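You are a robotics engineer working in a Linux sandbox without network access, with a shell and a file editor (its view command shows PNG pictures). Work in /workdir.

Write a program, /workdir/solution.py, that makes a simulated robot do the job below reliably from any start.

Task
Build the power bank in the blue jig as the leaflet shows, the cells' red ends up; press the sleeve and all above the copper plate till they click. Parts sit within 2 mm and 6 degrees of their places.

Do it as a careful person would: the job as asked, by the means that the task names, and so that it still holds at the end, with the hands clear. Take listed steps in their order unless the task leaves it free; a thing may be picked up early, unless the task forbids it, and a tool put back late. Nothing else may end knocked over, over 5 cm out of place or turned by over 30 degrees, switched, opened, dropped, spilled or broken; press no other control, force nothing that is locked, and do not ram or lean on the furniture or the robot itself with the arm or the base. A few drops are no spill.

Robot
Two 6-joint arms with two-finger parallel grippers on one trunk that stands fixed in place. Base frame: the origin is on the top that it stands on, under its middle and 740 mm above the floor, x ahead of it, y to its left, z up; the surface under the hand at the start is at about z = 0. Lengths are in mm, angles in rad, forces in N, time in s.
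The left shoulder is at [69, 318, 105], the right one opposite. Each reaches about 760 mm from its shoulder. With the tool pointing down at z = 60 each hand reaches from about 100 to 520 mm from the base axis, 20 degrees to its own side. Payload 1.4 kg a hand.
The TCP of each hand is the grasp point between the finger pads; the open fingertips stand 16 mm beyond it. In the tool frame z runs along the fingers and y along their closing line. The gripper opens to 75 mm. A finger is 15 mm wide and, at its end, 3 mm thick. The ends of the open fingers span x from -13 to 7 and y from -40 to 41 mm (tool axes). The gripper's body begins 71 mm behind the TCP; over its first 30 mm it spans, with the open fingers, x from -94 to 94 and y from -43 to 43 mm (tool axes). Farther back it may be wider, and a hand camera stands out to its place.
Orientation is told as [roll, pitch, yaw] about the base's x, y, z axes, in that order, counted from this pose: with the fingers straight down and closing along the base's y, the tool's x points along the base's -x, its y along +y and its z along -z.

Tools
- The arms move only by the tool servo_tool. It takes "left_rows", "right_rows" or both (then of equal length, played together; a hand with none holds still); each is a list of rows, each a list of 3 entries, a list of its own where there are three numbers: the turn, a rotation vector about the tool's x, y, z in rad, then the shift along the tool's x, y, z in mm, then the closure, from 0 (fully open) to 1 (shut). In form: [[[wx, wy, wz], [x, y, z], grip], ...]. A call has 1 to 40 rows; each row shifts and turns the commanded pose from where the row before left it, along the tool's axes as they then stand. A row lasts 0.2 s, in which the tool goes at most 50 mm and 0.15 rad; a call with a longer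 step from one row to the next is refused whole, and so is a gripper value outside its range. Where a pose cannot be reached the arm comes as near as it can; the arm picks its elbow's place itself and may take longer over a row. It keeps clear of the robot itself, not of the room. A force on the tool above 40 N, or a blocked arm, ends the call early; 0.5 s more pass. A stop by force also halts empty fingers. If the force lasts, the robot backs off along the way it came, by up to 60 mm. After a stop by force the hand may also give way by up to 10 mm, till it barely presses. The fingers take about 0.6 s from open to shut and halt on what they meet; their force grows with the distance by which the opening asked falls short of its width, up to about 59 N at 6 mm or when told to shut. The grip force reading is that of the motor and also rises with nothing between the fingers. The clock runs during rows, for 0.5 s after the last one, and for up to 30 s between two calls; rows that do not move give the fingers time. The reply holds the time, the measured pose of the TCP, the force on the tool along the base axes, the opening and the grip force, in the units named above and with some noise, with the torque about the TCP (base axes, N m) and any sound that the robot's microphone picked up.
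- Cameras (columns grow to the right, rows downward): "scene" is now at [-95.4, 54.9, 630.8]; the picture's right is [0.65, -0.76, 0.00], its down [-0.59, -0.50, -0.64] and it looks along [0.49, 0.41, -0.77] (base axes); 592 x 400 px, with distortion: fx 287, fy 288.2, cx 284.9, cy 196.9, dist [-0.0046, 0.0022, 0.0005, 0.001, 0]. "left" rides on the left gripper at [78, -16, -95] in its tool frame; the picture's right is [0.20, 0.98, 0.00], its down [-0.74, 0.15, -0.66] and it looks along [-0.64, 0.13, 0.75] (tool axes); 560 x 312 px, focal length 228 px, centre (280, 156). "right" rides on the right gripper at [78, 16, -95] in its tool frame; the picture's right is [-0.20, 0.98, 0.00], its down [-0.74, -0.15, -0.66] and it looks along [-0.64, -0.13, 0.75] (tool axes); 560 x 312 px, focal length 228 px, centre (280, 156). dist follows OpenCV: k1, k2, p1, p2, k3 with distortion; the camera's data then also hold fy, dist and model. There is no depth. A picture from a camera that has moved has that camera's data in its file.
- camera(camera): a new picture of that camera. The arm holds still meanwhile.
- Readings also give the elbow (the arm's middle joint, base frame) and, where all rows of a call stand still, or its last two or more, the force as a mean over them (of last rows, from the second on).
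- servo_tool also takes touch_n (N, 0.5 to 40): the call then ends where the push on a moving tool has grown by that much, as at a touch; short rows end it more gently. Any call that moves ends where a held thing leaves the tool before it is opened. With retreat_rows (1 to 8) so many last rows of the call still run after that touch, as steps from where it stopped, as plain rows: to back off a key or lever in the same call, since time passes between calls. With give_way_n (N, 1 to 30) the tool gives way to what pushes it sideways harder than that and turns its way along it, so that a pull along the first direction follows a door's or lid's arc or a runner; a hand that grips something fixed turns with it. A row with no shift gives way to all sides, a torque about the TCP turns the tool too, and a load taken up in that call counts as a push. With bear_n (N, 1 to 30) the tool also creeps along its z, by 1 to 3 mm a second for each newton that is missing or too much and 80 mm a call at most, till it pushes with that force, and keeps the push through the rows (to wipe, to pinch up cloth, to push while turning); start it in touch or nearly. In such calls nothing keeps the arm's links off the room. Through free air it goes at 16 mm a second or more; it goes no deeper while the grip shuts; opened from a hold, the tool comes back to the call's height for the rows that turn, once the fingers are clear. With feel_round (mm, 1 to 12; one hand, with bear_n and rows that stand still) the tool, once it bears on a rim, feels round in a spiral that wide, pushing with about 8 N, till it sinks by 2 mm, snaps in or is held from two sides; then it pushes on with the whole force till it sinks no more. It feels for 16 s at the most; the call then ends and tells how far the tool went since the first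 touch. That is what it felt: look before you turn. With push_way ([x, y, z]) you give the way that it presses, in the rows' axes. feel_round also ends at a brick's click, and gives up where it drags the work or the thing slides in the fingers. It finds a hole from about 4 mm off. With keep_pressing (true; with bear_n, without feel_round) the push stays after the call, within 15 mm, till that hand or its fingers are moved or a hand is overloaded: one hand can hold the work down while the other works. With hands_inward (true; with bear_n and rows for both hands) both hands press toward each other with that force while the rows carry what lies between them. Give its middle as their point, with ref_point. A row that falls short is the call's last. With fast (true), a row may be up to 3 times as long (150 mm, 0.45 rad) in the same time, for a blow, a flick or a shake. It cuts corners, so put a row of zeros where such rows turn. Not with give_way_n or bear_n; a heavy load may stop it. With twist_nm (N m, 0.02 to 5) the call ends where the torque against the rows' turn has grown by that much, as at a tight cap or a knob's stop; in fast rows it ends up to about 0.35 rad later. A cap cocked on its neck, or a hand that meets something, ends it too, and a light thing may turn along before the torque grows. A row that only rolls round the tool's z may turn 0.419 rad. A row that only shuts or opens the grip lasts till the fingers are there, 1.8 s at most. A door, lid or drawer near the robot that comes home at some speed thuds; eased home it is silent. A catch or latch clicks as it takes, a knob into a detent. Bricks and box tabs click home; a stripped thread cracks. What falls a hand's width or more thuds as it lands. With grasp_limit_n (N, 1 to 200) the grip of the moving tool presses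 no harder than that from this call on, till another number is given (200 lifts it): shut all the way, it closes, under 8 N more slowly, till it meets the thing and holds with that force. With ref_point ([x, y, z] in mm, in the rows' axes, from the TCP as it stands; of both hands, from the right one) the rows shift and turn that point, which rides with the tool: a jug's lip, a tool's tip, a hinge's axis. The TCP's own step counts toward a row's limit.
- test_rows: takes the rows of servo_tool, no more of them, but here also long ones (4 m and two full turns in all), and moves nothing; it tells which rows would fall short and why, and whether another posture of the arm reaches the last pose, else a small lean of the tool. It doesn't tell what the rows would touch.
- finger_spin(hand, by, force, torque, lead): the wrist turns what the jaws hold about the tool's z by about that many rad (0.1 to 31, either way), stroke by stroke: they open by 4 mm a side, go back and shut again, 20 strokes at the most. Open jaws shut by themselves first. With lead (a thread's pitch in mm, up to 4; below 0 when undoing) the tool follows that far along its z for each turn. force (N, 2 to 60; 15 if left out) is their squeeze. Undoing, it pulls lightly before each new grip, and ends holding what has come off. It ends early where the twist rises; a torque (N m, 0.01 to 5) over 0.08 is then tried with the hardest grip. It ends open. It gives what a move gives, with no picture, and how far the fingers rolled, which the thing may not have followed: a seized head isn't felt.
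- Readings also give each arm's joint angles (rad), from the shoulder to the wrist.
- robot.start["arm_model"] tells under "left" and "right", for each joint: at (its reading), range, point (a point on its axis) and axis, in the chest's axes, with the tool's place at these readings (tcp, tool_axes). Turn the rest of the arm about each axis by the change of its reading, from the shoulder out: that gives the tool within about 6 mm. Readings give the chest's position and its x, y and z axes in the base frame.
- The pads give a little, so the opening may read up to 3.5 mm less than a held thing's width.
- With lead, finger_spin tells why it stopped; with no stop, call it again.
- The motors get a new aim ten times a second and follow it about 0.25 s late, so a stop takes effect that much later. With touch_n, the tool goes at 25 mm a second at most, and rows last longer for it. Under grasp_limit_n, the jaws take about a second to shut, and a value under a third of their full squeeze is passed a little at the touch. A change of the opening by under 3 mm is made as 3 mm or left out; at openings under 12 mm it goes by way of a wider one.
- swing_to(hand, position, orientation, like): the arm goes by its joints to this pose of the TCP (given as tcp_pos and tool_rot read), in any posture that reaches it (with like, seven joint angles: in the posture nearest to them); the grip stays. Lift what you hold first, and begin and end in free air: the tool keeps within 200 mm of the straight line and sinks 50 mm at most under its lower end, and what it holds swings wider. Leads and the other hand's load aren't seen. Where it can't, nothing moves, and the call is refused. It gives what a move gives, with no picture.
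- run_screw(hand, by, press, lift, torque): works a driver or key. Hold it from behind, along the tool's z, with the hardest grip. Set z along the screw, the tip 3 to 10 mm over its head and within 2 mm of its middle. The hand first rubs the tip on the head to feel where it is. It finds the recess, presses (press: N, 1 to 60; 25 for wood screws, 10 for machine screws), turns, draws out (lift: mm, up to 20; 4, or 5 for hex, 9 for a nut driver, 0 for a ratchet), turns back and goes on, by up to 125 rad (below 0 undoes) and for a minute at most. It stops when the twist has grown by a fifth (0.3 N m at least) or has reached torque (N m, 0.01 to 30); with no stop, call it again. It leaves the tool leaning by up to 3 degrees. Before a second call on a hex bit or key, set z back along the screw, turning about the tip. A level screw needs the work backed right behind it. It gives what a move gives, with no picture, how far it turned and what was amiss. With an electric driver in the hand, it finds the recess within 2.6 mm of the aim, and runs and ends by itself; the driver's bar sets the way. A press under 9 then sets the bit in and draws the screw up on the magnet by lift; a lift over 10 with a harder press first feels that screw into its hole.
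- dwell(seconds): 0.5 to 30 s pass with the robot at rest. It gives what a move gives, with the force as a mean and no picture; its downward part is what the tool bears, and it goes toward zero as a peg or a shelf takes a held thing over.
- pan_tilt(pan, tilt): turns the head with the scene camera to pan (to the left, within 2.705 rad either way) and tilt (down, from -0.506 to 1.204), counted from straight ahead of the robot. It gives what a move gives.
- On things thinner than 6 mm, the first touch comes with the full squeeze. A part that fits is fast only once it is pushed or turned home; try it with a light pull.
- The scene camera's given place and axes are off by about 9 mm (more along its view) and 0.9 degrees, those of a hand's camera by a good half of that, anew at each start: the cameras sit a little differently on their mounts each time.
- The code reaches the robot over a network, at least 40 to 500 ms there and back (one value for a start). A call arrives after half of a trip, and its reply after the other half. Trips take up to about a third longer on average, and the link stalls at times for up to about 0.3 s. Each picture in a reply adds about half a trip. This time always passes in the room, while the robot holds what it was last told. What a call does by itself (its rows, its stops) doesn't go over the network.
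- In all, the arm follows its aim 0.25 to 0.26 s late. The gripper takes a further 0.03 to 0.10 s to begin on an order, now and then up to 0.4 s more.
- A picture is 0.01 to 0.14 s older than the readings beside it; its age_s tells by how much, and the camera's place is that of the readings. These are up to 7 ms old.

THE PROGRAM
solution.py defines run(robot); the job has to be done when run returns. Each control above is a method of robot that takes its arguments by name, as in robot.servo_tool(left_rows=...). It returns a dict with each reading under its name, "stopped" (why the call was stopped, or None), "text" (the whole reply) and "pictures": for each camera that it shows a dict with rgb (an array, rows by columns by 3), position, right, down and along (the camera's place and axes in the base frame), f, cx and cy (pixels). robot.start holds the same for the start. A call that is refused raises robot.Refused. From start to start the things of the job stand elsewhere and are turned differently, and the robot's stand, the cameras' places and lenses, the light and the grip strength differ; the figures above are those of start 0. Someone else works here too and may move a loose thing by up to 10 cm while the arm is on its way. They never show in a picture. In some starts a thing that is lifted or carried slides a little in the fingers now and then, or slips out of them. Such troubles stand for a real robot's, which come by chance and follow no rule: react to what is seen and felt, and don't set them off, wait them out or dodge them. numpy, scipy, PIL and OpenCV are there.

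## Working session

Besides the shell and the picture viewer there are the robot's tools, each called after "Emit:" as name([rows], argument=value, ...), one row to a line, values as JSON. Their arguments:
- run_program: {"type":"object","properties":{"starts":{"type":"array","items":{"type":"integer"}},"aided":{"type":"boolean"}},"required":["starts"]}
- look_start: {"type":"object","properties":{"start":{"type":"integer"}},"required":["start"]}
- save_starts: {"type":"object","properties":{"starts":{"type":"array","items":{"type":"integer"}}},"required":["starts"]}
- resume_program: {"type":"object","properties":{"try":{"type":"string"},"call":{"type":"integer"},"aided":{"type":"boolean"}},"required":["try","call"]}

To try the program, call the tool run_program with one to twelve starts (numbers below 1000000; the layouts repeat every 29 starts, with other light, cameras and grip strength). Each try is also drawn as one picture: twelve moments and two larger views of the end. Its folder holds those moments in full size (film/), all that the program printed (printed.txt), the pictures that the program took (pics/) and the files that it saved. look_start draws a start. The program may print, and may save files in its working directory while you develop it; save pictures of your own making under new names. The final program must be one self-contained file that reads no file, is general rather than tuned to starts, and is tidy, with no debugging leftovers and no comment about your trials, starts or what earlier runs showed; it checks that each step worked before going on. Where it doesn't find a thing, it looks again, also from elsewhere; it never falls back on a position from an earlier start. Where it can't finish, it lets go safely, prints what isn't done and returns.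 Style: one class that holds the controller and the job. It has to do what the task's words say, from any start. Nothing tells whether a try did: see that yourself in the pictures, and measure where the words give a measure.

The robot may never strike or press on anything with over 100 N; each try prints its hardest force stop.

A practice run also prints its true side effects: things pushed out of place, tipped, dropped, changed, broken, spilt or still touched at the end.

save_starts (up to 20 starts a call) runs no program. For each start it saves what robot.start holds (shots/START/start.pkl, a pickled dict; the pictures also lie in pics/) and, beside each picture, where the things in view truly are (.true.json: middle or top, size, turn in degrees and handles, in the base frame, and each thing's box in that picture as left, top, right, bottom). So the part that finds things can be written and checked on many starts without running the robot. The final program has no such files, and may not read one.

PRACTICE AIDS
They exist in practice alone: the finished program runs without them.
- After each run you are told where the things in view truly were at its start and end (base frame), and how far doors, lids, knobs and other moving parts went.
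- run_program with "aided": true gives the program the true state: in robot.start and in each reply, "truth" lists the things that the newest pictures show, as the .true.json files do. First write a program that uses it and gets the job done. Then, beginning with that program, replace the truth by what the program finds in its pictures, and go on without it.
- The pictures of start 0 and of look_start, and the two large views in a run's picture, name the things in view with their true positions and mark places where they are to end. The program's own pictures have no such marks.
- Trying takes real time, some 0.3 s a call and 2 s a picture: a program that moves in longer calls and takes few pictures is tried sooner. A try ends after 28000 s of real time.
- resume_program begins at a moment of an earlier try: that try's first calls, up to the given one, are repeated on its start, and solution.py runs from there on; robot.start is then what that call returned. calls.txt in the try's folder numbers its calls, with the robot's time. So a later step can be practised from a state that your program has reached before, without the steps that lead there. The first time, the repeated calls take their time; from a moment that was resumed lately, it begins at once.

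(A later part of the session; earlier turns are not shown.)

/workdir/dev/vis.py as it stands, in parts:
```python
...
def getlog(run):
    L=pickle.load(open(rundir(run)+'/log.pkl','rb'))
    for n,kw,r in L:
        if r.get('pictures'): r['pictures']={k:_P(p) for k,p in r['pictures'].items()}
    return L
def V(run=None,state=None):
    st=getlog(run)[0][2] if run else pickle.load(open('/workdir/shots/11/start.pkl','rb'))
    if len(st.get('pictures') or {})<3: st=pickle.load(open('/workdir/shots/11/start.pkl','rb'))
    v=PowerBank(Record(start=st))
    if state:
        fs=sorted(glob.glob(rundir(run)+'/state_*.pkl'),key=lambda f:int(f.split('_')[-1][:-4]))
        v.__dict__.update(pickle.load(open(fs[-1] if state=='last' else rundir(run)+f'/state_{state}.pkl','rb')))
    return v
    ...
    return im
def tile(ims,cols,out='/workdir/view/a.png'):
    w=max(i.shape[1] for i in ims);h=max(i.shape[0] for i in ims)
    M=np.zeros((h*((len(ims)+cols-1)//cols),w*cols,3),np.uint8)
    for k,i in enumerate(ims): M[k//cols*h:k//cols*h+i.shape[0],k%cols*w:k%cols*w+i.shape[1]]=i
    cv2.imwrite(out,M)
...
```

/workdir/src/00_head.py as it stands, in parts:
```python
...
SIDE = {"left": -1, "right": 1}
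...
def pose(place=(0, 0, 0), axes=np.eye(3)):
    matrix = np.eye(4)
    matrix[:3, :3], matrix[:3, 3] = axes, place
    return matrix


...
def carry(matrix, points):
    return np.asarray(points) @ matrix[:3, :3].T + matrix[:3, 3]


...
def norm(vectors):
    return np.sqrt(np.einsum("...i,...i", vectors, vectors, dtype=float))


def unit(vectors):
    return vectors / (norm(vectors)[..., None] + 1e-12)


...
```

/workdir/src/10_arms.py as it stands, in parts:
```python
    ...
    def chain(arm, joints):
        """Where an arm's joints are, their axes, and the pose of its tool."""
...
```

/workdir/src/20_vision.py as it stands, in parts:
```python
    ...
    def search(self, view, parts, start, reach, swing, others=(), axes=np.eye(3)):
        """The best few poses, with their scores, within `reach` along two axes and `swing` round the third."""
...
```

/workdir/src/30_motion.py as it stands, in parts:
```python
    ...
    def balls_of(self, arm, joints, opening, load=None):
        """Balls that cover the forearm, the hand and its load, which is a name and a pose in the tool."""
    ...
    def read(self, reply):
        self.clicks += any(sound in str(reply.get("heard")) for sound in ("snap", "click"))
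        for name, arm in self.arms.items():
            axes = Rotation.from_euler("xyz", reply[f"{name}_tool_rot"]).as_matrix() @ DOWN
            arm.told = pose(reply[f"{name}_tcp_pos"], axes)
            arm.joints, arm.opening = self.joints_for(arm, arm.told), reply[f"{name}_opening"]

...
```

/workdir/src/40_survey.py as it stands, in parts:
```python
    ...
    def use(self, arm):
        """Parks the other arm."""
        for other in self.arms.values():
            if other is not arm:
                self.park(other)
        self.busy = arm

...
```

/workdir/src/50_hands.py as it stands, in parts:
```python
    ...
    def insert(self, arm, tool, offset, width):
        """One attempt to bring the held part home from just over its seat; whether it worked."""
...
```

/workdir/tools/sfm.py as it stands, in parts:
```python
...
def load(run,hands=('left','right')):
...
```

Emit:
run_program(starts=[61,33,35,40,42,46,47,48], aided=true)

```text
start 61: the program ran to its end; ended at 102 s after 981 calls; force stops 0; side effects: none; picture: runs/026_start61/film.png
truly, at the start (base frame, mm): bottom cap middle [304.0, -60.0, 5.0], turned -90.0 degrees; spring plate middle [191.0, -189.0, 18.0], turned -88.0 degrees; cell frame middle [-9.0, 150.0, 38.0], turned 40.0 degrees; round cell middle [97.0, -4.0, 33.0], turned -177.0 degrees; round cell middle [314.0, 45.0, 33.0], turned -66.0 degrees; round cell middle [106.0, 68.0, 33.0], turned -163.0 degrees; round cell middle [126.0, 154.0, 33.0], turned 96.0 degrees; round cell middle [376.0, 43.0, 33.0], turned -68.0 degrees; round cell middle [144.0, -51.0, 33.0], turned -164.0 degrees; round cell middle [325.0, 253.0, 33.0], turned -21.0 degrees; round cell middle [349.0, 326.0, 33.0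], turned 39.0 degrees; copper contact plate middle [269.0, -187.0, 21.0], turned -88.0 degrees; outer sleeve middle [338.0, 142.0, 33.0], turned 134.0 degrees; charging board middle [347.0, -185.0, 21.0], turned -88.0 degrees; charge indicator middle [75.0, -132.0, 6.0], turned -60.0 degrees; torch module middle [298.0, -346.0, 6.0], turned 93.0 degrees
truly, at the end (base frame, mm): bottom cap middle [304.0, -60.0, 5.0], turned -90.0 degrees; spring plate middle [191.0, -189.0, 18.0], turned -88.0 degrees; cell frame middle [-9.0, 150.0, 38.0], turned 40.0 degrees; round cell middle [97.0, -4.0, 33.0], turned -177.0 degrees; round cell middle [314.0, 45.0, 33.0], turned -66.0 degrees; round cell middle [106.0, 68.0, 33.0], turned -163.0 degrees; round cell middle [126.0, 154.0, 33.0], turned 96.0 degrees; round cell middle [376.0, 43.0, 33.0], turned -68.0 degrees; round cell middle [144.0, -51.0, 33.0], turned -164.0 degrees; round cell middle [325.0, 253.0, 33.0], turned -21.0 degrees; round cell middle [349.0, 326.0, 33.0], turned 39.0 degrees; copper contact plate middle [269.0, -187.0, 21.0], turned -88.0 degrees; outer sleeve middle [338.0, 142.0, 33.0], turned 134.0 degrees; charging board middle [347.0, -185.0, 21.0], turned -88.0 degrees; charge indicator middle [75.0, -132.0, 6.0], turned -60.0 degrees; torch module middle [298.0, -346.0, 6.0], turned 93.0 degrees
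977

start 33: the program ran to its end; ended at 176 s after 851 calls; force stops 0; side effects: none; picture: runs/026_start33/film.png
truly, at the start (base frame, mm): bottom cap middle [366.0, 184.0, 5.0], turned -91.0 degrees; spring plate middle [284.0, 25.0, 18.0], turned -90.0 degrees; cell frame middle [423.0, 524.0, 38.0], turned -81.0 degrees; round cell middle [287.0, 575.0, 33.0], turned 54.0 degrees; round cell middle [208.0, 187.0, 33.0], turned 108.0 degrees; round cell middle [490.0, 296.0, 33.0], turned 80.0 degrees; round cell middle [183.0, 296.0, 33.0], turned -56.0 degrees; round cell middle [131.0, 446.0, 33.0], turned -75.0 degrees; round cell middle [111.0, 147.0, 33.0], turned -24.0 degrees; round cell middle [4.0, 146.0, 9.0], turned 132.0 degrees; copper contact plate middle [362.0, 25.0, 21.0], turned -90.0 degrees; outer sleeve middle [450.0, 390.0, 33.0], turned 66.0 degrees; charging board middle [440.0, 25.0, 21.0], turned -90.0 degrees; charge indicator middle [316.0, 275.0, 6.0], turned 163.0 degrees; torch module middle [494.0, 145.0, 6.0], turned 167.0 degrees; button cap middle [151.0, -36.0, 5.0], turned 178.0 degrees
truly, at the end (base frame, mm): bottom cap middle [366.0, 184.0, 5.0], turned -91.0 degrees; spring plate middle [284.0, 25.0, 18.0], turned -90.0 degrees; cell frame middle [423.0, 524.0, 38.0], turned -81.0 degrees; round cell middle [182.0, 371.0, 33.0], turned 155.0 degrees; round cell middle [287.0, 575.0, 33.0], turned 54.0 degrees; round cell middle [208.0, 187.0, 33.0], turned 108.0 degrees; round cell middle [490.0, 296.0, 33.0], turned 80.0 degrees; round cell middle [183.0, 296.0, 33.0], turned -56.0 degrees; round cell middle [131.0, 446.0, 33.0], turned -75.0 degrees; round cell middle [111.0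, 147.0, 33.0], turned -24.0 degrees; round cell middle [4.0, 146.0, 9.0], turned 132.0 degrees; copper contact plate middle [362.0, 25.0, 21.0], turned -90.0 degrees; outer sleeve middle [450.0, 390.0, 33.0], turned 66.0 degrees; charging board middle [440.0, 25.0, 21.0], turned -90.0 degrees; charge indicator middle [316.0, 275.0, 6.0], turned 163.0 degrees; torch module middle [494.0, 145.0, 6.0], turned 167.0 degrees
847

start 35: the program ran to its end; ended at 321 s after 627 calls; force stops 0; side effects: none; picture: runs/026_start35/film.png
truly, at the start (base frame, mm): bottom cap middle [353.0, 195.0, 5.0], turned -77.0 degrees; spring plate middle [184.0, 11.0, 18.0], turned -89.0 degrees; cell frame middle [279.0, 565.0, 38.0], turned -8.0 degrees; round cell middle [198.0, 182.0, 33.0], turned -170.0 degrees; round cell middle [429.0, 444.0, 33.0], turned 137.0 degrees; round cell middle [167.0, 416.0, 33.0], turned 107.0 degrees; round cell middle [101.0, 506.0, 33.0], turned -72.0 degrees; round cell middle [141.0, 181.0, 33.0], turned -84.0 degrees; round cell middle [339.0, 492.0, 33.0], turned -64.0 degrees; round cell middle [331.0, 415.0, 33.0], turned -159.0 degrees; round cell middle [381.0, 463.0, 33.0], turned -54.0 degrees; copper contact plate middle [262.0, 13.0, 21.0], turned -89.0 degrees; outer sleeve middle [415.0, 335.0, 33.0], turned -160.0 degrees; charging board middle [340.0, 14.0, 21.0], turned -89.0 degrees; charge indicator middle [347.0, 198.0, 9.0], turned 19.0 degrees; torch module middle [145.0, 321.0, 6.0], turned -62.0 degrees
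truly, at the end (base frame, mm): bottom cap middle [353.0, 195.0, 5.0], turned -77.0 degrees; spring plate middle [184.0, 11.0, 18.0], turned -89.0 degrees; cell frame middle [279.0, 565.0, 38.0], turned -8.0 degrees; round cell middle [198.0, 182.0, 33.0], turned -170.0 degrees; round cell middle [429.0, 444.0, 33.0], turned 137.0 degrees; round cell middle [167.0, 416.0, 33.0], turned 107.0 degrees; round cell middle [101.0, 506.0, 33.0], turned -72.0 degrees; round cell middle [141.0, 181.0, 33.0], turned -84.0 degrees; round cell middle [339.0, 492.0, 33.0], turned -64.0 degrees; round cell middle [331.0, 415.0, 33.0], turned -159.0 degrees; round cell middle [381.0, 463.0, 33.0], turned -54.0 degrees; copper contact plate middle [262.0, 13.0, 21.0], turned -89.0 degrees; outer sleeve middle [415.0, 335.0, 33.0], turned -160.0 degrees; charging board middle [340.0, 14.0, 21.0], turned -89.0 degrees; charge indicator middle [347.0, 198.0, 9.0], turned 19.0 degrees; top cap middle [451.0, 186.0, 13.0], turned -82.0 degrees
623

start 40: the program ran to its end; ended at 91 s after 1007 calls; force stops 0; side effects: none; picture: runs/026_start40/film.png
truly, at the start (base frame, mm): bottom cap middle [281.0, 6.0, 5.0], turned -91.0 degrees; spring plate middle [231.0, -173.0, 18.0], turned -92.0 degrees; cell frame middle [308.0, 293.0, 38.0], turned -89.0 degrees; round cell middle [472.0, 250.0, 33.0], turned 80.0 degrees; round cell middle [318.0, 94.0, 33.0], turned 111.0 degrees; round cell middle [95.0, 8.0, 33.0], turned -47.0 degrees; round cell middle [124.0, 70.0, 33.0], turned 70.0 degrees; round cell middle [209.0, 365.0, 33.0], turned -18.0 degrees; round cell middle [115.0, -40.0, 33.0], turned -118.0 degrees; round cell middle [298.0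, 150.0, 33.0], turned -54.0 degrees; round cell middle [66.0, 61.0, 33.0], turned -138.0 degrees; copper contact plate middle [308.0, -176.0, 21.0], turned -92.0 degrees; outer sleeve middle [405.0, 154.0, 33.0], turned -86.0 degrees; charging board middle [386.0, -180.0, 21.0], turned -92.0 degrees; charge indicator middle [141.0, -121.0, 6.0], turned 106.0 degrees; torch module middle [229.0, -82.0, 6.0], turned 10.0 degrees
truly, at the end (base frame, mm): bottom cap middle [281.0, 6.0, 5.0], turned -91.0 degrees; spring plate middle [231.0, -173.0, 18.0], turned -92.0 degrees; cell frame middle [308.0, 293.0, 38.0], turned -89.0 degrees; round cell middle [472.0, 250.0, 33.0], turned 80.0 degrees; round cell middle [318.0, 94.0, 33.0], turned 111.0 degrees; round cell middle [95.0, 8.0, 33.0], turned -47.0 degrees; round cell middle [124.0, 70.0, 33.0], turned 70.0 degrees; round cell middle [209.0, 365.0, 33.0], turned -18.0 degrees; round cell middle [115.0, -40.0, 33.0], turned -118.0 degrees; round cell middle [298.0, 150.0, 33.0], turned -54.0 degrees; round cell middle [66.0, 61.0, 33.0], turned -138.0 degrees; copper contact plate middle [308.0, -176.0, 21.0], turned -92.0 degrees; outer sleeve middle [405.0, 154.0, 33.0], turned -86.0 degrees; charging board middle [386.0, -180.0, 21.0], turned -92.0 degrees; charge indicator middle [141.0, -121.0, 6.0], turned 106.0 degrees; torch module middle [229.0, -82.0, 6.0], turned 10.0 degrees
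1003

start 42: the program ran to its end; ended at 248 s after 728 calls; force stops 0; side effects: none; picture: runs/026_start42/film.png
truly, at the start (base frame, mm): bottom cap middle [379.0, -17.0, 5.0], turned -95.0 degrees; spring plate middle [239.0, -205.0, 18.0], turned -86.0 degrees; cell frame middle [404.0, 127.0, 38.0], turned -77.0 degrees; round cell middle [385.0, 225.0, 33.0], turned 141.0 degrees; round cell middle [124.0, -130.0, 33.0], turned 81.0 degrees; round cell middle [368.0, 291.0, 33.0], turned 114.0 degrees; round cell middle [183.0, -70.0, 33.0], turned -127.0 degrees; round cell middle [455.0, 266.0, 33.0], turned 153.0 degrees; round cell middle [337.0, 253.0, 33.0], turned -103.0 degrees; round cell middle [310.0, 12.0, 33.0], turned -164.0 degrees; round cell middle [207.0, 322.0, 33.0], turned 105.0 degrees; copper contact plate middle [317.0, -199.0, 21.0], turned -86.0 degrees; outer sleeve middle [106.0, -19.0, 33.0], turned -71.0 degrees; charging board middle [394.0, -193.0, 21.0], turned -86.0 degrees; charge indicator middle [479.0, -179.0, 6.0], turned 152.0 degrees; torch module middle [351.0, -293.0, 14.0], turned -1.0 degrees
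truly, at the end (base frame, mm): bottom cap middle [379.0, -17.0, 5.0], turned -95.0 degrees; spring plate middle [239.0, -205.0, 18.0], turned -86.0 degrees; cell frame middle [404.0, 127.0, 38.0], turned -77.0 degrees; round cell middle [385.0, 225.0, 33.0], turned 141.0 degrees; round cell middle [124.0, -130.0, 33.0], turned 81.0 degrees; round cell middle [368.0, 291.0, 33.0], turned 114.0 degrees; round cell middle [183.0, -70.0, 33.0], turned -127.0 degrees; round cell middle [455.0, 266.0, 33.0], turned 153.0 degrees; round cell middle [337.0, 253.0, 33.0], turned -103.0 degrees; round cell middle [310.0, 12.0, 33.0], turned -164.0 degrees; round cell middle [207.0, 322.0, 33.0], turned 105.0 degrees; copper contact plate middle [317.0, -199.0, 21.0], turned -86.0 degrees; outer sleeve middle [106.0, -19.0, 33.0], turned -71.0 degrees; charging board middle [394.0, -193.0, 21.0], turned -86.0 degrees; charge indicator middle [479.0, -179.0, 6.0], turned 152.0 degrees; torch module middle [351.0, -293.0, 14.0], turned -1.0 degrees
724

start 46: the program ran to its end; ended at 251 s after 741 calls; force stops 0; side effects: none; picture: runs/026_start46/film.png
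truly, at the start (base frame, mm): bottom cap middle [372.0, 4.0, 5.0], turned -83.0 degrees; spring plate middle [312.0, -140.0, 18.0], turned -89.0 degrees; cell frame middle [361.0, 152.0, 38.0], turned -88.0 degrees; round cell middle [76.0, 137.0, 33.0], turned -141.0 degrees; round cell middle [443.0, -49.0, 33.0], turned 107.0 degrees; round cell middle [485.0, 10.0, 33.0], turned -121.0 degrees; round cell middle [358.0, 275.0, 33.0], turned -157.0 degrees; round cell middle [205.0, 128.0, 33.0], turned 133.0 degrees; round cell middle [443.0, 8.0, 33.0], turned 171.0 degrees; round cell middle [132.0, 180.0, 33.0], turned -178.0 degrees; round cell middle [177.0, 289.0, 33.0], turned -21.0 degrees; copper contact plate middle [390.0, -138.0, 21.0], turned -89.0 degrees; outer sleeve middle [447.0, 155.0, 33.0], turned -79.0 degrees; charging board middle [468.0, -136.0, 21.0], turned -89.0 degrees; charge indicator middle [372.0, -255.0, 14.0], turned -104.0 degrees; torch module middle [124.0, -187.0, 6.0], turned 156.0 degrees
truly, at the end (base frame, mm): bottom cap middle [372.0, 4.0, 5.0], turned -83.0 degrees; spring plate middle [312.0, -140.0, 18.0], turned -89.0 degrees; cell frame middle [361.0, 152.0, 38.0], turned -88.0 degrees; round cell middle [76.0, 137.0, 33.0], turned -141.0 degrees; round cell middle [443.0, -49.0, 33.0], turned 107.0 degrees; round cell middle [485.0, 10.0, 33.0], turned -121.0 degrees; round cell middle [358.0, 275.0, 33.0], turned -157.0 degrees; round cell middle [205.0, 128.0, 33.0], turned 133.0 degrees; round cell middle [443.0, 8.0, 33.0], turned 171.0 degrees; round cell middle [132.0, 180.0, 33.0], turned -178.0 degrees; round cell middle [177.0, 289.0, 33.0], turned -21.0 degrees; copper contact plate middle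 [390.0, -138.0, 21.0], turned -89.0 degrees; outer sleeve middle [447.0, 155.0, 33.0], turned -79.0 degrees; charging board middle [468.0, -136.0, 21.0], turned -89.0 degrees; charge indicator middle [372.0, -255.0, 14.0], turned -104.0 degrees; torch module middle [124.0, -187.0, 6.0], turned 156.0 degrees
737

start 47: the program ran to its end; ended at 176 s after 861 calls; force stops 0; side effects: none; picture: runs/026_start47/film.png
truly, at the start (base frame, mm): bottom cap middle [336.0, -91.0, 5.0], turned -89.0 degrees; spring plate middle [296.0, -224.0, 18.0], turned -111.0 degrees; cell frame middle [419.0, 53.0, 38.0], turned 18.0 degrees; round cell middle [167.0, -100.0, 33.0], turned -27.0 degrees; round cell middle [171.0, -13.0, 33.0], turned 179.0 degrees; round cell middle [164.0, 158.0, 33.0], turned -164.0 degrees; round cell middle [488.0, 185.0, 33.0], turned -63.0 degrees; round cell middle [473.0, 127.0, 33.0], turned 126.0 degrees; round cell middle [131.0, 22.0, 33.0], turned -139.0 degrees; round cell middle [343.0, 119.0, 33.0], turned 31.0 degrees; round cell middle [114.0, -102.0, 33.0], turned -105.0 degrees; copper contact plate middle [369.0, -252.0, 21.0], turned -111.0 degrees; outer sleeve middle [404.0, 175.0, 33.0], turned 90.0 degrees; charging board middle [442.0, -280.0, 21.0], turned -111.0 degrees; charge indicator middle [233.0, -280.0, 11.0], turned 78.0 degrees; torch module middle [139.0, -152.0, 6.0], turned 113.0 degrees
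truly, at the end (base frame, mm): bottom cap middle [336.0, -91.0, 5.0], turned -89.0 degrees; spring plate middle [296.0, -224.0, 18.0], turned -111.0 degrees; cell frame middle [419.0, 53.0, 38.0], turned 18.0 degrees; round cell middle [167.0, -100.0, 33.0], turned -27.0 degrees; round cell middle [171.0, -13.0, 33.0], turned 179.0 degrees; round cell middle [164.0, 158.0, 33.0], turned -164.0 degrees; round cell middle [488.0, 185.0, 33.0], turned -63.0 degrees; round cell middle [473.0, 127.0, 33.0], turned 126.0 degrees; round cell middle [131.0, 22.0, 33.0], turned -139.0 degrees; round cell middle [343.0, 119.0, 33.0], turned 31.0 degrees; round cell middle [114.0, -102.0, 33.0], turned -105.0 degrees; copper contact plate middle [369.0, -252.0, 21.0], turned -111.0 degrees; outer sleeve middle [404.0, 175.0, 33.0], turned 90.0 degrees; charging board middle [442.0, -280.0, 21.0], turned -111.0 degrees; charge indicator middle [233.0, -280.0, 11.0], turned 78.0 degrees; torch module middle [139.0, -152.0, 6.0], turned 113.0 degrees
857

start 48: the program ran to its end; ended at 120 s after 914 calls; force stops 0; side effects: none; picture: runs/026_start48/film.png
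truly, at the start (base frame, mm): bottom cap middle [357.0, 129.0, 5.0], turned 113.0 degrees; spring plate middle [269.0, -41.0, 18.0], turned -90.0 degrees; cell frame middle [452.0, 223.0, 38.0], turned -81.0 degrees; round cell middle [76.0, 91.0, 33.0], turned 98.0 degrees; round cell middle [194.0, 32.0, 33.0], turned -21.0 degrees; round cell middle [210.0, 464.0, 33.0], turned 8.0 degrees; round cell middle [205.0, 124.0, 33.0], turned 86.0 degrees; round cell middle [468.0, 302.0, 33.0], turned 148.0 degrees; round cell middle [122.0, 12.0, 33.0], turned 49.0 degrees; round cell middle [67.0, 454.0, 9.0], turned -4.0 degrees; round cell middle [380.0, 282.0, 33.0], turned 27.0 degrees; copper contact plate middle [347.0, -41.0, 21.0], turned -90.0 degrees; outer sleeve middle [438.0, 430.0, 33.0], turned 115.0 degrees; charging board middle [425.0, -40.0, 21.0], turned -90.0 degrees; charge indicator middle [347.0, 36.0, 6.0], turned 114.0 degrees; torch module middle [396.0, -178.0, 6.0], turned 1.0 degrees
truly, at the end (base frame, mm): bottom cap middle [357.0, 129.0, 5.0], turned 113.0 degrees; spring plate middle [269.0, -41.0, 18.0], turned -90.0 degrees; cell frame middle [452.0, 223.0, 38.0], turned -81.0 degrees; round cell middle [76.0, 91.0, 33.0], turned 98.0 degrees; round cell middle [194.0, 32.0, 33.0], turned -21.0 degrees; round cell middle [210.0, 464.0, 33.0], turned 8.0 degrees; round cell middle [205.0, 124.0, 33.0], turned 86.0 degrees; round cell middle [468.0, 302.0, 33.0], turned 148.0 degrees; round cell middle [122.0, 12.0, 33.0], turned 49.0 degrees; round cell middle [380.0, 282.0, 33.0], turned 27.0 degrees; copper contact plate middle [347.0, -41.0, 21.0], turned -90.0 degrees; outer sleeve middle [438.0, 430.0, 33.0], turned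 115.0 degrees; charging board middle [425.0, -40.0, 21.0], turned -90.0 degrees; charge indicator middle [347.0, 36.0, 6.0], turned 114.0 degrees; torch module middle [396.0, -178.0, 6.0], turned 1.0 degrees; button cap middle [195.0, -142.0, 5.0], turned 102.0 degrees
910
```

```bash
cd /workdir && head -30 dev/vis.py && cat > tools/body.py <<'E'
import sys,glob,pickle,re,collections
sys.path.insert(0,'/workdir/dev')
import numpy as np
ns={};exec(''.join(open(f).read() for f in sorted(glob.glob('/workdir/src/[0-8]*.py'))),ns);globals().update(ns)
D=[x for f in glob.glob('/workdir/runs/026*/probe.pkl') for x in pickle.load(open(f,'rb'))]
why=collections.Counter();S=[]
for n,path,t in D:
    m=re.search(r'\(row (\d+): ([^;]*); short by ([\d.]+) mm and ([\d.]+)',t)
    if not m: why['ok']+=1;S+= [(n,path[k],0,-1) for k in (20,30,39)];continue
    k=int(m.group(1))-1;why[m.group(2)[:30],k>=13]+=1
    if 'body' in m.group(2) and k>=13: S+=[(n,path[k],1,0),(n,path[k-1],0,0)]
    elif k>13: S+=[(n,path[k-1],0,-1)]
print(why,len(S))
pickle.dump(S,open('/workdir/dev/body.pkl','wb'))
E
python tools/body.py
```

```text
import sys,pickle,numpy as np,cv2,glob,os,time
exec(''.join(open(f).read() for f in sorted(glob.glob('/workdir/src/[0-9]*.py'))))
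np.set_printoptions(precision=2,suppress=True,linewidth=170)
I4=np.eye(4)
VERB=[0]
def _say(self,*a):
    if VERB[0]: print(*[round(float(x),2) if isinstance(x,(float,np.floating)) else x for x in a])
PowerBank.say=_say;PowerBank.show=lambda *a:None;PowerBank.mark=lambda s,t:None
def rundir(run): return glob.glob(f'/workdir/runs/{run}*')[0]
class _P(dict):
    def __getitem__(s,k): return cv2.imdecode(s['png'],1) if k=='rgb' and dict.get(s,'rgb') is None else dict.__getitem__(s,k)
def getlog(run):
    L=pickle.load(open(rundir(run)+'/log.pkl','rb'))
    for n,kw,r in L:
        if r.get('pictures'): r['pictures']={k:_P(p) for k,p in r['pictures'].items()}
    return L
def V(run=None,state=None):
    st=getlog(run)[0][2] if run else pickle.load(open('/workdir/shots/11/start.pkl','rb'))
    if len(st.get('pictures') or {})<3: st=pickle.load(open('/workdir/shots/11/start.pkl','rb'))
    v=PowerBank(Record(start=st))
    if state:
        fs=sorted(glob.glob(rundir(run)+'/state_*.pkl'),key=lambda f:int(f.split('_')[-1][:-4]))
        v.__dict__.update(pickle.load(open(fs[-1] if state=='last' else rundir(run)+f'/state_{state}.pkl','rb')))
    return v
def loadviews(v,run,scene=False,only=None):
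    L=getlog(run);last=L[0][2];out=[];k=0
    for n,kw,r in L:
        if 'clock' in r: last=r
        if n=='camera':
            k+=1
Counter({("the arm would meet the robot's", True): 3660, 'ok': 2752, ('the arm would meet the other a', True): 242, ("the arm would meet the robot's", False): 21, ("the arm can't take that pose f", False): 2, ("the arm can't take that pose f", True): 1}) 15819
```

```bash
cd /workdir && cat > tools/body2.py <<'E'
import sys;sys.path.insert(0,'/workdir/dev')
from vis import *
v=V();S=pickle.load(open('/workdir/dev/body.pkl','rb'))
for a in v.arms.values(): a.errors[:]=0
out=[]
for n,q,bad,b in S:
    if not bad: continue
    arm=v.arms[n];B=v.balls_of(arm,q,30);s=SIDE[n]
    P=B[:,:3]*(1,-s,1)   # as left arm
    d=[np.hypot(P[:,0],P[:,1])-B[:,3], np.hypot(P[:,0]-60,P[:,1]-300)-B[:,3]+np.maximum(P[:,2]-160,0), np.hypot(P[:,0]-60,P[:,1]+300)-B[:,3]+np.maximum(P[:,2]-160,0)]
    k=np.argmin([x.min() for x in d]);i=d[k].argmin()
    out.append((k,i,d[k][i],*P[i]))
out=np.array(out)
for k in range(3):
    o=out[out[:,0]==k];print('class',k,len(o))
    grp=np.digitize(o[:,1],[6,9,21,23,25,27])
    for g,nm in enumerate(('fore','wrist','palm','cam','mid','back','finger')):
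        x=o[grp==g]
        if len(x)>3: print('  ',nm,len(x),'d',np.percentile(x[:,2],[2,25,50,75,98]).round(),'z',np.percentile(x[:,5],[2,50,98]).round())
import matplotlib;matplotlib.use('Agg')
E
python tools/body2.py 2>&1 | tail -30
```

```text
class 0 1460
   fore 455 d [-34. -14.   3.  25.  70.] z [249. 301. 390.]
   wrist 93 d [-27. -13.   2.  15.  76.] z [165. 233. 335.]
   palm 490 d [-15.   3.  18.  31.  59.] z [ 96. 167. 259.]
   cam 296 d [-14.  -6.   2.  13.  61.] z [ 88. 160. 239.]
   mid 53 d [-16.  -5.   3.  10.  22.] z [137. 217. 278.]
   back 17 d [-36. -26. -12.  -5.  17.] z [177. 260. 334.]
   finger 56 d [ 1.  7. 16. 43. 70.] z [  8.  95. 196.]
class 1 2181
   wrist 90 d [15. 47. 54. 63. 88.] z [147. 179. 199.]
   palm 781 d [53. 62. 66. 71. 91.] z [105. 147. 180.]
   cam 1028 d [ 9. 37. 49. 59. 77.] z [ 91. 151. 207.]
   finger 282 d [55. 63. 68. 73. 81.] z [ 56. 155. 162.]
class 2 19
   palm 7 d [60. 66. 69. 77. 85.] z [133. 156. 172.]
   finger 11 d [27. 45. 62. 72. 84.] z [ 43. 110. 169.]
Traceback (most recent call last):
  File "/workdir/tools/body2.py", line 20, in <module>
    import matplotlib;matplotlib.use('Agg')
    ^^^^^^^^^^^^^^^^^
ModuleNotFoundError: No module named 'matplotlib'
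```

```bash
cd /workdir && cat > tools/body3.py <<'E'
import sys;sys.path.insert(0,'/workdir/dev')
from vis import *
from scipy.optimize import least_squares
v=V();S=pickle.load(open('/workdir/dev/body.pkl','rb'))
arm=v.arms['left']
Q=np.array([s[1] for s in S]);bad=np.array([s[2] for s in S]);bd=np.array([s[3] for s in S])
C=[v.chain(arm,q) for q in Q]
PT=np.array([c[0] for c in C]);T=np.array([c[2] for c in C]);W=np.array([c[1] for c in C])
pickle.dump((Q,bad,bd,PT,T,W,np.array([s[0]=='left' for s in S])),open('dev/body2.pkl','wb'))
im=np.full((900,1500,3),255,np.uint8)
pts={'tcp':T[:,:3,3],'palm':T[:,:3,3]-110*T[:,:3,2],'wrist':PT[:,4],'cam':(T@np.r_[78,-16,-95,1])[:,:3],'fore':(PT[:,2]+PT[:,3])/2}
for c,(k,P) in enumerate(pts.items()):
    o=np.array([c*300+130,0])
    for p,b in zip(P,bad):
        if b: continue
        if -130<p[0]<170 and -150<p[1]<450: cv2.circle(im,(int(o[0]+p[0]),int(450-p[1])),1,(0,int(min(255,p[2]*.7)),0),-1)
        if -130<p[0]<170 and abs(p[1])<25: cv2.circle(im,(int(o[0]+p[0]),int(900-p[2]*.7)),1,(255,0,0),-1)
    cv2.putText(im,k,(o[0]-100,20),0,.6,(0,0,255));cv2.circle(im,(int(o[0]),450),35,(0,0,255));cv2.circle(im,(int(o[0])+60,150),45,(0,0,255))
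cv2.imwrite('view/a.png',im)
E
python tools/body3.py
```

```text
(no output)
```

View /workdir/view/a.png

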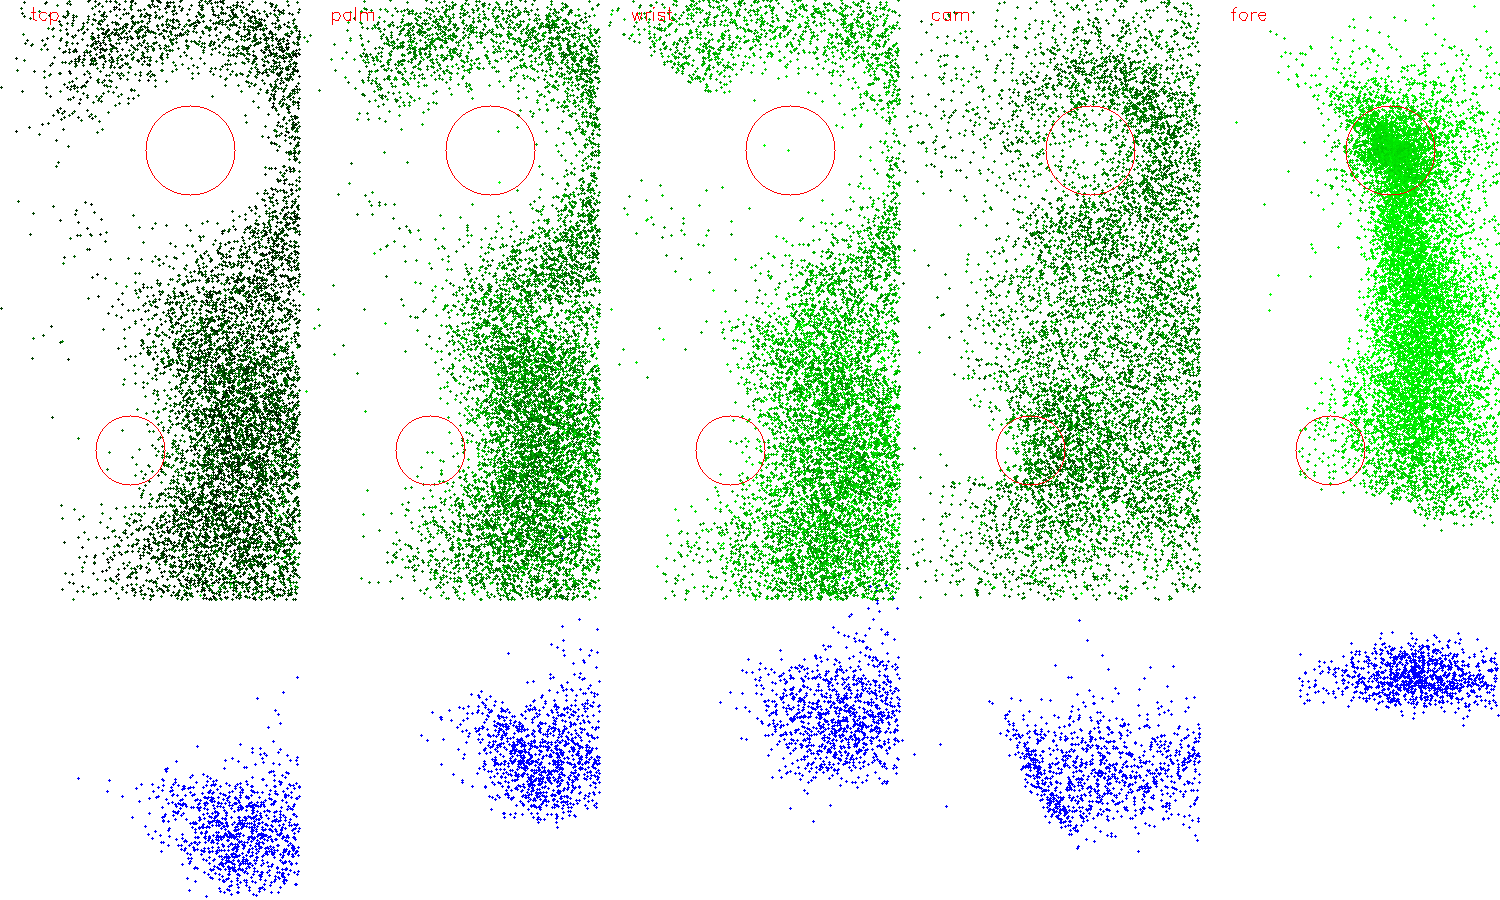

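```bash
cd /workdir && cat > tools/body4.py <<'E'
import pickle,numpy as np,sys
from scipy.optimize import minimize
np.set_printoptions(precision=0,suppress=True,linewidth=170)
Q,bad,bd,PT,T,W,left=pickle.load(open('/workdir/dev/body2.pkl','rb'))
rng=np.random.default_rng(int(sys.argv[1]))
N=len(Q)
def fr(z,y,o):
    z=z/np.linalg.norm(z,axis=1)[:,None];M=np.tile(np.eye(4),(N,1,1));M[:,:3,0]=np.cross(y,z);M[:,:3,1]=y;M[:,:3,2]=z;M[:,:3,3]=o;return M
I=np.tile(np.eye(4),(N,1,1))
FR={'tool':T,'wrist':fr(PT[:,4]-PT[:,3],W[:,1],PT[:,4]),'fore':fr(PT[:,3]-PT[:,2],W[:,1],PT[:,3]),'base':I,
    'sh':fr(np.tile([0,0,1.],(N,1)),W[:,1],PT[:,0]),'up':fr(PT[:,2]-PT[:,1],W[:,1],PT[:,1])}
K=int(sys.argv[2])
balls=[('tool',[78,-16,-95,20]),('tool',[0,0,0,15]),('tool',[-50,35,-80,30]),('tool',[-50,-35,-80,30]),('tool',[0,35,-80,30]),('tool',[0,-35,-80,30]),('tool',[-44,0,-140,40]),('wrist',[0,0,0,40]),('fore',[0,0,0,40]),('fore',[0,0,-80,40]),('fore',[0,0,-160,40])]
balls+=[('tool',[*rng.uniform((-90,-50,-130),(20,50,0)),20]) for k in range(K)]
rods=[('base',[0,0,50,-100,0,400,35]),('sh',[0,0,-60,10,0,20,50]),('up',[0,0,0,0,0,200,35]),('base',[0,0,0,0,0,60,45]),('base',[60,-300,30,60,-300,120,50])]
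x0=np.r_[np.ravel([b[1] for b in balls]),np.ravel([r[1] for r in rods])].astype(float)
nb=len(balls)
BF=np.stack([FR[b[0]] for b in balls],1).astype(np.float32);RF=np.stack([FR[r[0]] for r in rods],1).astype(np.float32)
mask=np.array([[0 if (b[0]=='fore' and r[0] in('up',)) else 1 for r in rods] for b in balls],bool)
def ev(x,tau):
    b=x[:4*nb].reshape(-1,4);r=x[4*nb:].reshape(-1,7)
    P=np.einsum('nbij,bj->nbi',BF[:,:,:3,:3],b[:,:3])+BF[:,:,:3,3]
    A=np.einsum('nbij,bj->nbi',RF[:,:,:3,:3],r[:,:3])+RF[:,:,:3,3];B=np.einsum('nbij,bj->nbi',RF[:,:,:3,:3],r[:,3:6])+RF[:,:,:3,3]
    E=B-A;D=P[:,:,None]-A[:,None];t=np.clip(np.einsum('nbri,nri->nbr',D,E)/(E*E).sum(2)[:,None],0,1)
    D=D-t[...,None]*E[:,None];n=np.sqrt((D*D).sum(3))+1e-6;d=np.where(mask,n-b[:,3][:,None]-r[:,6],1e3)
    m=d.min((1,2));w=np.exp(-(d-m[:,None,None])/tau);s=w.sum((1,2));return m-tau*np.log(s),w/s[:,None,None],D/n[...,None],t,m
def loss(x,tau,sc):
    d,w,U,t,_=ev(x,tau);y=1-2*bad;z=y*d/sc;L=np.logaddexp(0,-z);L2=np.log1p(L/3)*3;g=-y/sc/(1+np.exp(np.clip(z,-50,50)))/(1+L/3)
    w=w*g[:,None,None];G=w[...,None]*U
    gb=np.c_[np.einsum('nbij,nbi->bj',BF[:,:,:3,:3],G.sum(2)),-w.sum((0,2))]
    gr=np.c_[-np.einsum('nbij,nbi->bj',RF[:,:,:3,:3],(G*(1-t[...,None])).sum(1)),-np.einsum('nbij,nbi->bj',RF[:,:,:3,:3],(G*t[...,None]).sum(1)),-w.sum((0,1))]
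    return L2.sum()+((x-x0)**2).sum()/2/30**2,np.r_[gb.ravel(),gr.ravel()]+(x-x0)/30**2
x=x0.copy()
for tau,sc in((5,8),(2,4),(.7,2)):
    r=minimize(loss,x,args=(tau,sc),jac=True,method='L-BFGS-B',options=dict(maxiter=120));x=r.x
    d,w,_,_,m=ev(x,tau);print('loss',r.fun.round(),'bad d pct',np.percentile(m[bad>0],[50,90,98,99.5]),'ok d',np.percentile(m[(bad==0)&(bd==0)],[.5,2,10,50]))
use=w[bad>0].sum(0)
for k,b in enumerate(balls): print(b[0],x[4*k:4*k+4],use[k])
for k,b in enumerate(rods): print(b[0],x[4*nb+7*k:][:7])
E
(OMP_NUM_THREADS=1 timeout 550 python tools/body4.py 0 5 > /tmp/b0 & OMP_NUM_THREADS=1 timeout 550 python tools/body4.py 1 9 > /tmp/b1; wait); cat /tmp/b0 /tmp/b1
```

```text
loss 4626.0 bad d pct [ 1.  9. 24. 33.] ok d [-5. -3.  0.  5.]
loss 4371.0 bad d pct [-1.  6. 22. 30.] ok d [-7. -5. -2.  3.]
loss 4515.0 bad d pct [-1.  6. 22. 33.] ok d [-6. -4. -2.  2.]
tool [  85.  -19. -111.   18.] [271.  59. 717.  22.   0.]
tool [-2. 37.  0. 13.] [  9. 109.  23.  83.  26.]
tool [-79.  47. -64.  21.] [53. 49. 50. 36. 12.]
tool [-70. -39. -64.  30.] [212. 112.  79. 143.  13.]
tool [ -0.  54. -59.  14.] [ 12. 170. 165.  16.   0.]
tool [ -8. -40. -60.  28.] [ 50. 201. 184.  71.   6.]
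tool [ -49.   -8. -126.   44.] [5. 1. 1. 2. 0.]
wrist [ 24.  10. -38.  47.] [10.  1.  7.  0.  0.]
fore [ 18. -14.  62.  40.] [28.  0.  0.  0.  0.]
fore [ -4.   8. -89.  36.] [5. 0. 0. 0. 0.]
fore [  -2.   11. -128.   39.] [9. 0. 0. 0. 0.]
tool [ -22.  -22. -125.   18.] [0. 0. 0. 0. 0.]
tool [-30.  39. -25.  16.] [ 0. 23. 17.  1. 17.]
tool [-35.  37. -69.  31.] [ 2. 68. 22.  2.  0.]
tool [   6.   48. -107.   10.] [ 4. 13. 11.  1.  0.]
tool [ -4. -35.   2.  14.] [ 41.  97.  23. 223.  73.]
base [  16.    0.   48. -109.    2.  397.   17.]
sh [22. -3. -8. 11.  4.  7. 44.]
up [ -3.   0.   5. -30.   6. 196.  47.]
base [13. -5. 31. -7.  2. 74. 38.]
base [  68. -214.   31.   90. -316.   47.   33.]
loss 4623.0 bad d pct [ 2.  9. 24. 34.] ok d [-5. -2.  1.  5.]
loss 4337.0 bad d pct [-1.  5. 22. 31.] ok d [-7. -4. -1.  3.]
loss 4407.0 bad d pct [-2.  5. 23. 34.] ok d [-7. -5. -2.  2.]
tool [  87.  -19. -109.   19.] [271.  30. 749.  23.   0.]
tool [  3. -40.   7.   9.] [ 36.  16.  90. 179.  57.]
tool [-78.  49. -59.  22.] [ 45.  22. 112.  35.  17.]
tool [-82. -51. -59.  18.] [144.  25.  74.  94.   8.]
tool [-5. 36. -2. 18.] [  9.  27. 151.  86.  38.]
tool [ -2. -48. -59.  22.] [ 41.  20. 311.  59.   5.]
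tool [ -50.   -4. -131.   46.] [4. 0. 0. 2. 0.]
wrist [ 21.   9. -31.  49.] [12.  8.  2.  0.  0.]
fore [  7. -18.  62.  42.] [29.  0.  0.  0.  0.]
fore [ -3.   6. -87.  37.] [5. 0. 0. 0. 0.]
fore [  -2.    9. -131.   40.] [9. 0. 0. 0. 0.]
tool [ -7.  48. -61.  24.] [ 12.  40. 365.  19.   0.]
tool [  5. -18. -74.   9.] [0. 0. 0. 0. 0.]
tool [ -1. -18. -57.  18.] [1. 0. 0. 1. 0.]
tool [-65. -12. -80.  39.] [37.  0.  0. 19.  1.]
tool [-54.  27. -90.  19.] [0. 0. 0. 0. 0.]
tool [-50. -35. -60.  34.] [ 50.   6. 119.  37.   5.]
tool [-22. -37.  -8.  14.] [ 8.  2. 30. 46. 17.]
tool [-43.  -2. -16.  -3.] [0. 0. 0. 0. 0.]
tool [  4.  23. -61.   8.] [1. 0. 0. 0. 0.]
base [  14.    0.   49. -110.    2.  395.   15.]
sh [ 32. -20. -36.  10.   2.  30.  30.]
up [ -9.  -1.  -1. -35.   6. 196.  50.]
base [15. -5. 30. -7.  1. 74. 35.]
base [  66. -219.   27.   73. -315.   40.   36.]
```

```bash
cd /workdir && cat >> tools/body4.py <<'E'
pickle.dump((x,balls,rods,m),open('/tmp/fit%s.pkl'%sys.argv[1],'wb'))
E
cat > tools/body5.py <<'E'
import sys;sys.path.insert(0,'/workdir/dev')
from vis import *
import re
v=V();arm=v.arms['left']
x,balls,rods,m=pickle.load(open('/tmp/fit1.pkl','rb'));Q,bad,bd,PT,T,W,left=pickle.load(open('/workdir/dev/body2.pkl','rb'))
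o=np.flatnonzero((bad>0)&(m>10));print(len(o),(bad>0).sum())
for i in o[:28]: print(int(m[i]),'L' if left[i] else 'R',T[i,:3,3].round(),T[i,:3,2].round(1),T[i,:3,0].round(1),Q[i].round(1))
nb=len(balls);b=x[:4*nb].reshape(-1,4);r=x[4*nb:].reshape(-1,7)
def fr(z,y,o): z=unit(z);return pose(o,np.c_[np.cross(y,z),y,z])
def dist(q):
    P,Wa,t=v.chain(arm,q);F={'tool':t,'wrist':fr(P[4]-P[3],Wa[1],P[4]),'fore':fr(P[3]-P[2],Wa[1],P[3]),'base':np.eye(4),'sh':fr(Z,Wa[1],P[0]),'up':fr(P[2]-P[1],Wa[1],P[1])}
    out=[]
    for k,bb in enumerate(balls):
        p=carry(F[bb[0]],b[k,:3])
        for j,rr in enumerate(rods):
            if bb[0]=='fore' and rr[0]=='up': continue
            A,B=carry(F[rr[0]],r[j,:6].reshape(2,3));tt=np.clip((p-A)@(B-A)/((B-A)@(B-A)),0,1);out.append((round(float(norm(p-A-tt*(B-A))-b[k,3]-r[j,6])),k,j))
    return sorted(out)[:3]
for s in (33,35,42,46,55):
    L=getlog('024_start%d'%s);c=0
    for i,(n,kw,rp) in enumerate(L):
        for key in rp:
            if 'out of reach' in key and 'body' in rp[key] and c<3:
                h=key.split()[0];c+=1;v.read(rp);print(s,i,rp[h+'_opening'],rp[h+'_tcp_pos'],dist(v.arms[h].joints),rp[key][-28:])
E
OMP_NUM_THREADS=2 python tools/body4.py 1 9 >/dev/null; python tools/body5.py
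```

```text
233 3660
13 L [ 71. 436.  66.] [ 0.3  0.1 -0.9] [-0.8 -0.5 -0.3] [-1.6 -0.5  2.4  1.2  1.2 -1.1]
10 L [-42. 394.  44.] [-0.5 -0.2 -0.9] [-0.4 -0.9  0.4] [-1.6 -0.3  2.6  1.   2.1 -0.5]
16 L [125. 389.  42.] [-0.3  0.  -0.9] [-0.4 -0.9  0.1] [-0.7 -0.2  2.4  1.2  1.8  0.4]
16 L [128. 404.  67.] [ 0.1  0.1 -1. ] [ 0.1 -1.  -0.1] [-1.2 -0.6  2.5  1.1  1.5  0.5]
10 R [135. 403.  61.] [ 0.1  0.  -1. ] [ 0.3 -0.9 -0. ] [-1.2 -0.5  2.4  1.1  1.5  0.7]
16 L [129. 164.  41.] [ 0.  -0.1 -1. ] [ 0.9  0.4 -0. ] [ 1.4 -0.5  2.6  1.   1.6 -1.4]
41 L [ 83. 428.   9.] [-0.1 -0.1 -1. ] [ 0.4 -0.9  0.1] [-1.5 -0.1  2.5  1.   1.7  0.6]
28 R [131. 406.  30.] [-0.3  0.  -1. ] [ 0.1 -1.  -0. ] [-0.9 -0.2  2.4  1.1  1.8  0.8]
34 L [207. 217.  24.] [ 0.6  0.1 -0.8] [-0.8 -0.  -0.6] [ 0.9 -0.6  2.7  0.7  2.2  0.9]
20 L [ 59. 460.  32.] [ 0.   0.1 -1. ] [1.  0.2 0. ] [-1.9 -0.5  2.6  1.   1.6  1.5]
15 R [ 51. 445.  57.] [-0.2  0.  -1. ] [-1.  -0.1  0.2] [-1.1 -0.4  2.4  1.1  1.8 -1. ]
20 L [156. 156.  34.] [ 0.1 -0.1 -1. ] [1.  0.2 0.1] [ 1.3 -0.6  2.6  0.9  1.7 -1.6]
25 L [ 90. 430.  37.] [-0.  -0.2 -1. ] [-1.  -0.3  0.1] [-1.2 -0.2  2.4  1.1  1.5 -0.9]
14 L [ 49. 147.  53.] [-0.2 -0.1 -1. ] [-1.   0.1  0.2] [ 1.1 -0.4  2.5  1.1  1.3  1.1]
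26 L [ 74. 159.  53.] [-0.2 -0.1 -1. ] [-0.9  0.5  0.2] [ 1.  -0.3  2.4  1.1  1.3  0.5]
24 L [ 25. 439.  48.] [ 0.1 -0.  -1. ] [-0.7 -0.7 -0. ] [-1.7 -0.3  2.4  1.1  1.5 -0.9]
16 L [113. 165.  53.] [-0.  -0.2 -1. ] [ 0.5  0.8 -0.2] [ 1.3 -0.6  2.5  1.   1.5 -0.8]
31 L [ 90. 129.  29.] [-0.1 -0.3 -1. ] [ 0.9  0.3 -0.2] [ 1.5 -0.6  2.6  0.8  1.4 -1.3]
19 L [ 83. 158.  61.] [-0.3 -0.2 -0.9] [ 0.6  0.7 -0.3] [ 1.2 -0.5  2.4  1.1  1.2 -1. ]
15 L [  7. 424.  70.] [ 0.   0.1 -1. ] [-0.4 -0.9 -0.1] [-1.8 -0.6  2.4  1.1  1.5 -0.7]
10 R [103. 152.  41.] [ 0.1 -0.  -1. ] [-0.8 -0.6 -0. ] [ 1.1 -0.6  2.6  1.1  1.6  1.7]
22 L [201. 415.  13.] [ 0.   0.3 -1. ] [ 0.9 -0.4 -0.1] [-0.7 -0.6  2.7  0.8  1.8  2. ]
34 R [ 50. 158.  34.] [-0.3 -0.  -1. ] [-0.7  0.7  0.2] [ 1.2 -0.2  2.5  1.   1.3  0.4]
22 R [144. 154.  42.] [ 0.2 -0.3 -1. ] [0.9 0.4 0.1] [ 1.4 -0.7  2.7  0.9  1.7 -1.4]
10 L [ 36. 439.  77.] [-0.   0.2 -1. ] [-0.8 -0.6 -0.1] [-1.4 -0.6  2.4  1.1  1.6 -0.8]
14 R [104. 412.  65.] [ 0.1  0.1 -1. ] [ 0.1 -1.  -0. ] [-1.4 -0.5  2.4  1.1  1.5  0.3]
15 L [ 30. 390.  75.] [-0.1 -0.1 -1. ] [ 0.7 -0.7 -0. ] [-1.9 -0.5  2.4  1.3  1.7  0.4]
22 L [119. 430.  46.] [ 0.1  0.1 -1. ] [ 0.4 -0.9 -0.1] [-1.4 -0.5  2.5  1.   1.5  0.6]
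33 319 29.8 [-18.4, 111.4, 110.8] [(8, 7, 0), (16, 11, 0), (29, 2, 0)] ort by 2.0 mm and 0.122 rad)
33 325 29.8 [-19.6, 110.7, 111.3] [(7, 7, 0), (15, 11, 0), (30, 2, 0)] ort by 2.0 mm and 0.122 rad)
33 331 29.8 [-17.2, 109.8, 111.4] [(7, 7, 0), (14, 11, 0), (29, 2, 0)] ort by 3.0 mm and 0.122 rad)
35 620 30.5 [148.9, 336.7, 115.6] [(-1, 0, 2), (21, 4, 2), (23, 4, 1)] hort by 9.0 mm and 0.07 rad)
35 621 30.5 [148.9, 336.1, 117.0] [(-1, 0, 2), (20, 4, 2), (23, 4, 1)] ort by 3.0 mm and 0.087 rad)
35 622 30.5 [148.8, 336.1, 116.9] [(-1, 0, 2), (20, 4, 2), (23, 4, 1)] ort by 4.0 mm and 0.105 rad)
42 53 75.1 [46.0, 194.6, 109.5] [(-1, 1, 2), (13, 17, 2), (15, 1, 1)] ort by 8.0 mm and 0.017 rad)
46 541 30.4 [129.3, -195.7, 29.9] [(-15, 1, 4), (-6, 17, 4), (3, 5, 4)] ort by 8.0 mm and 0.017 rad)
46 544 30.4 [127.6, -194.6, 30.5] [(-16, 1, 4), (-7, 17, 4), (3, 5, 4)] short by 4.0 mm and 0.0 rad)
46 606 24.3 [123.3, -188.9, 29.9] [(-15, 1, 4), (-3, 17, 4), (2, 5, 4)] short by 5.0 mm and 0.0 rad)
55 388 26.9 [156.3, -155.9, 66.0] [(19, 3, 2), (19, 16, 2), (21, 3, 1)] hort by 13.0 mm and 0.0 rad)
```

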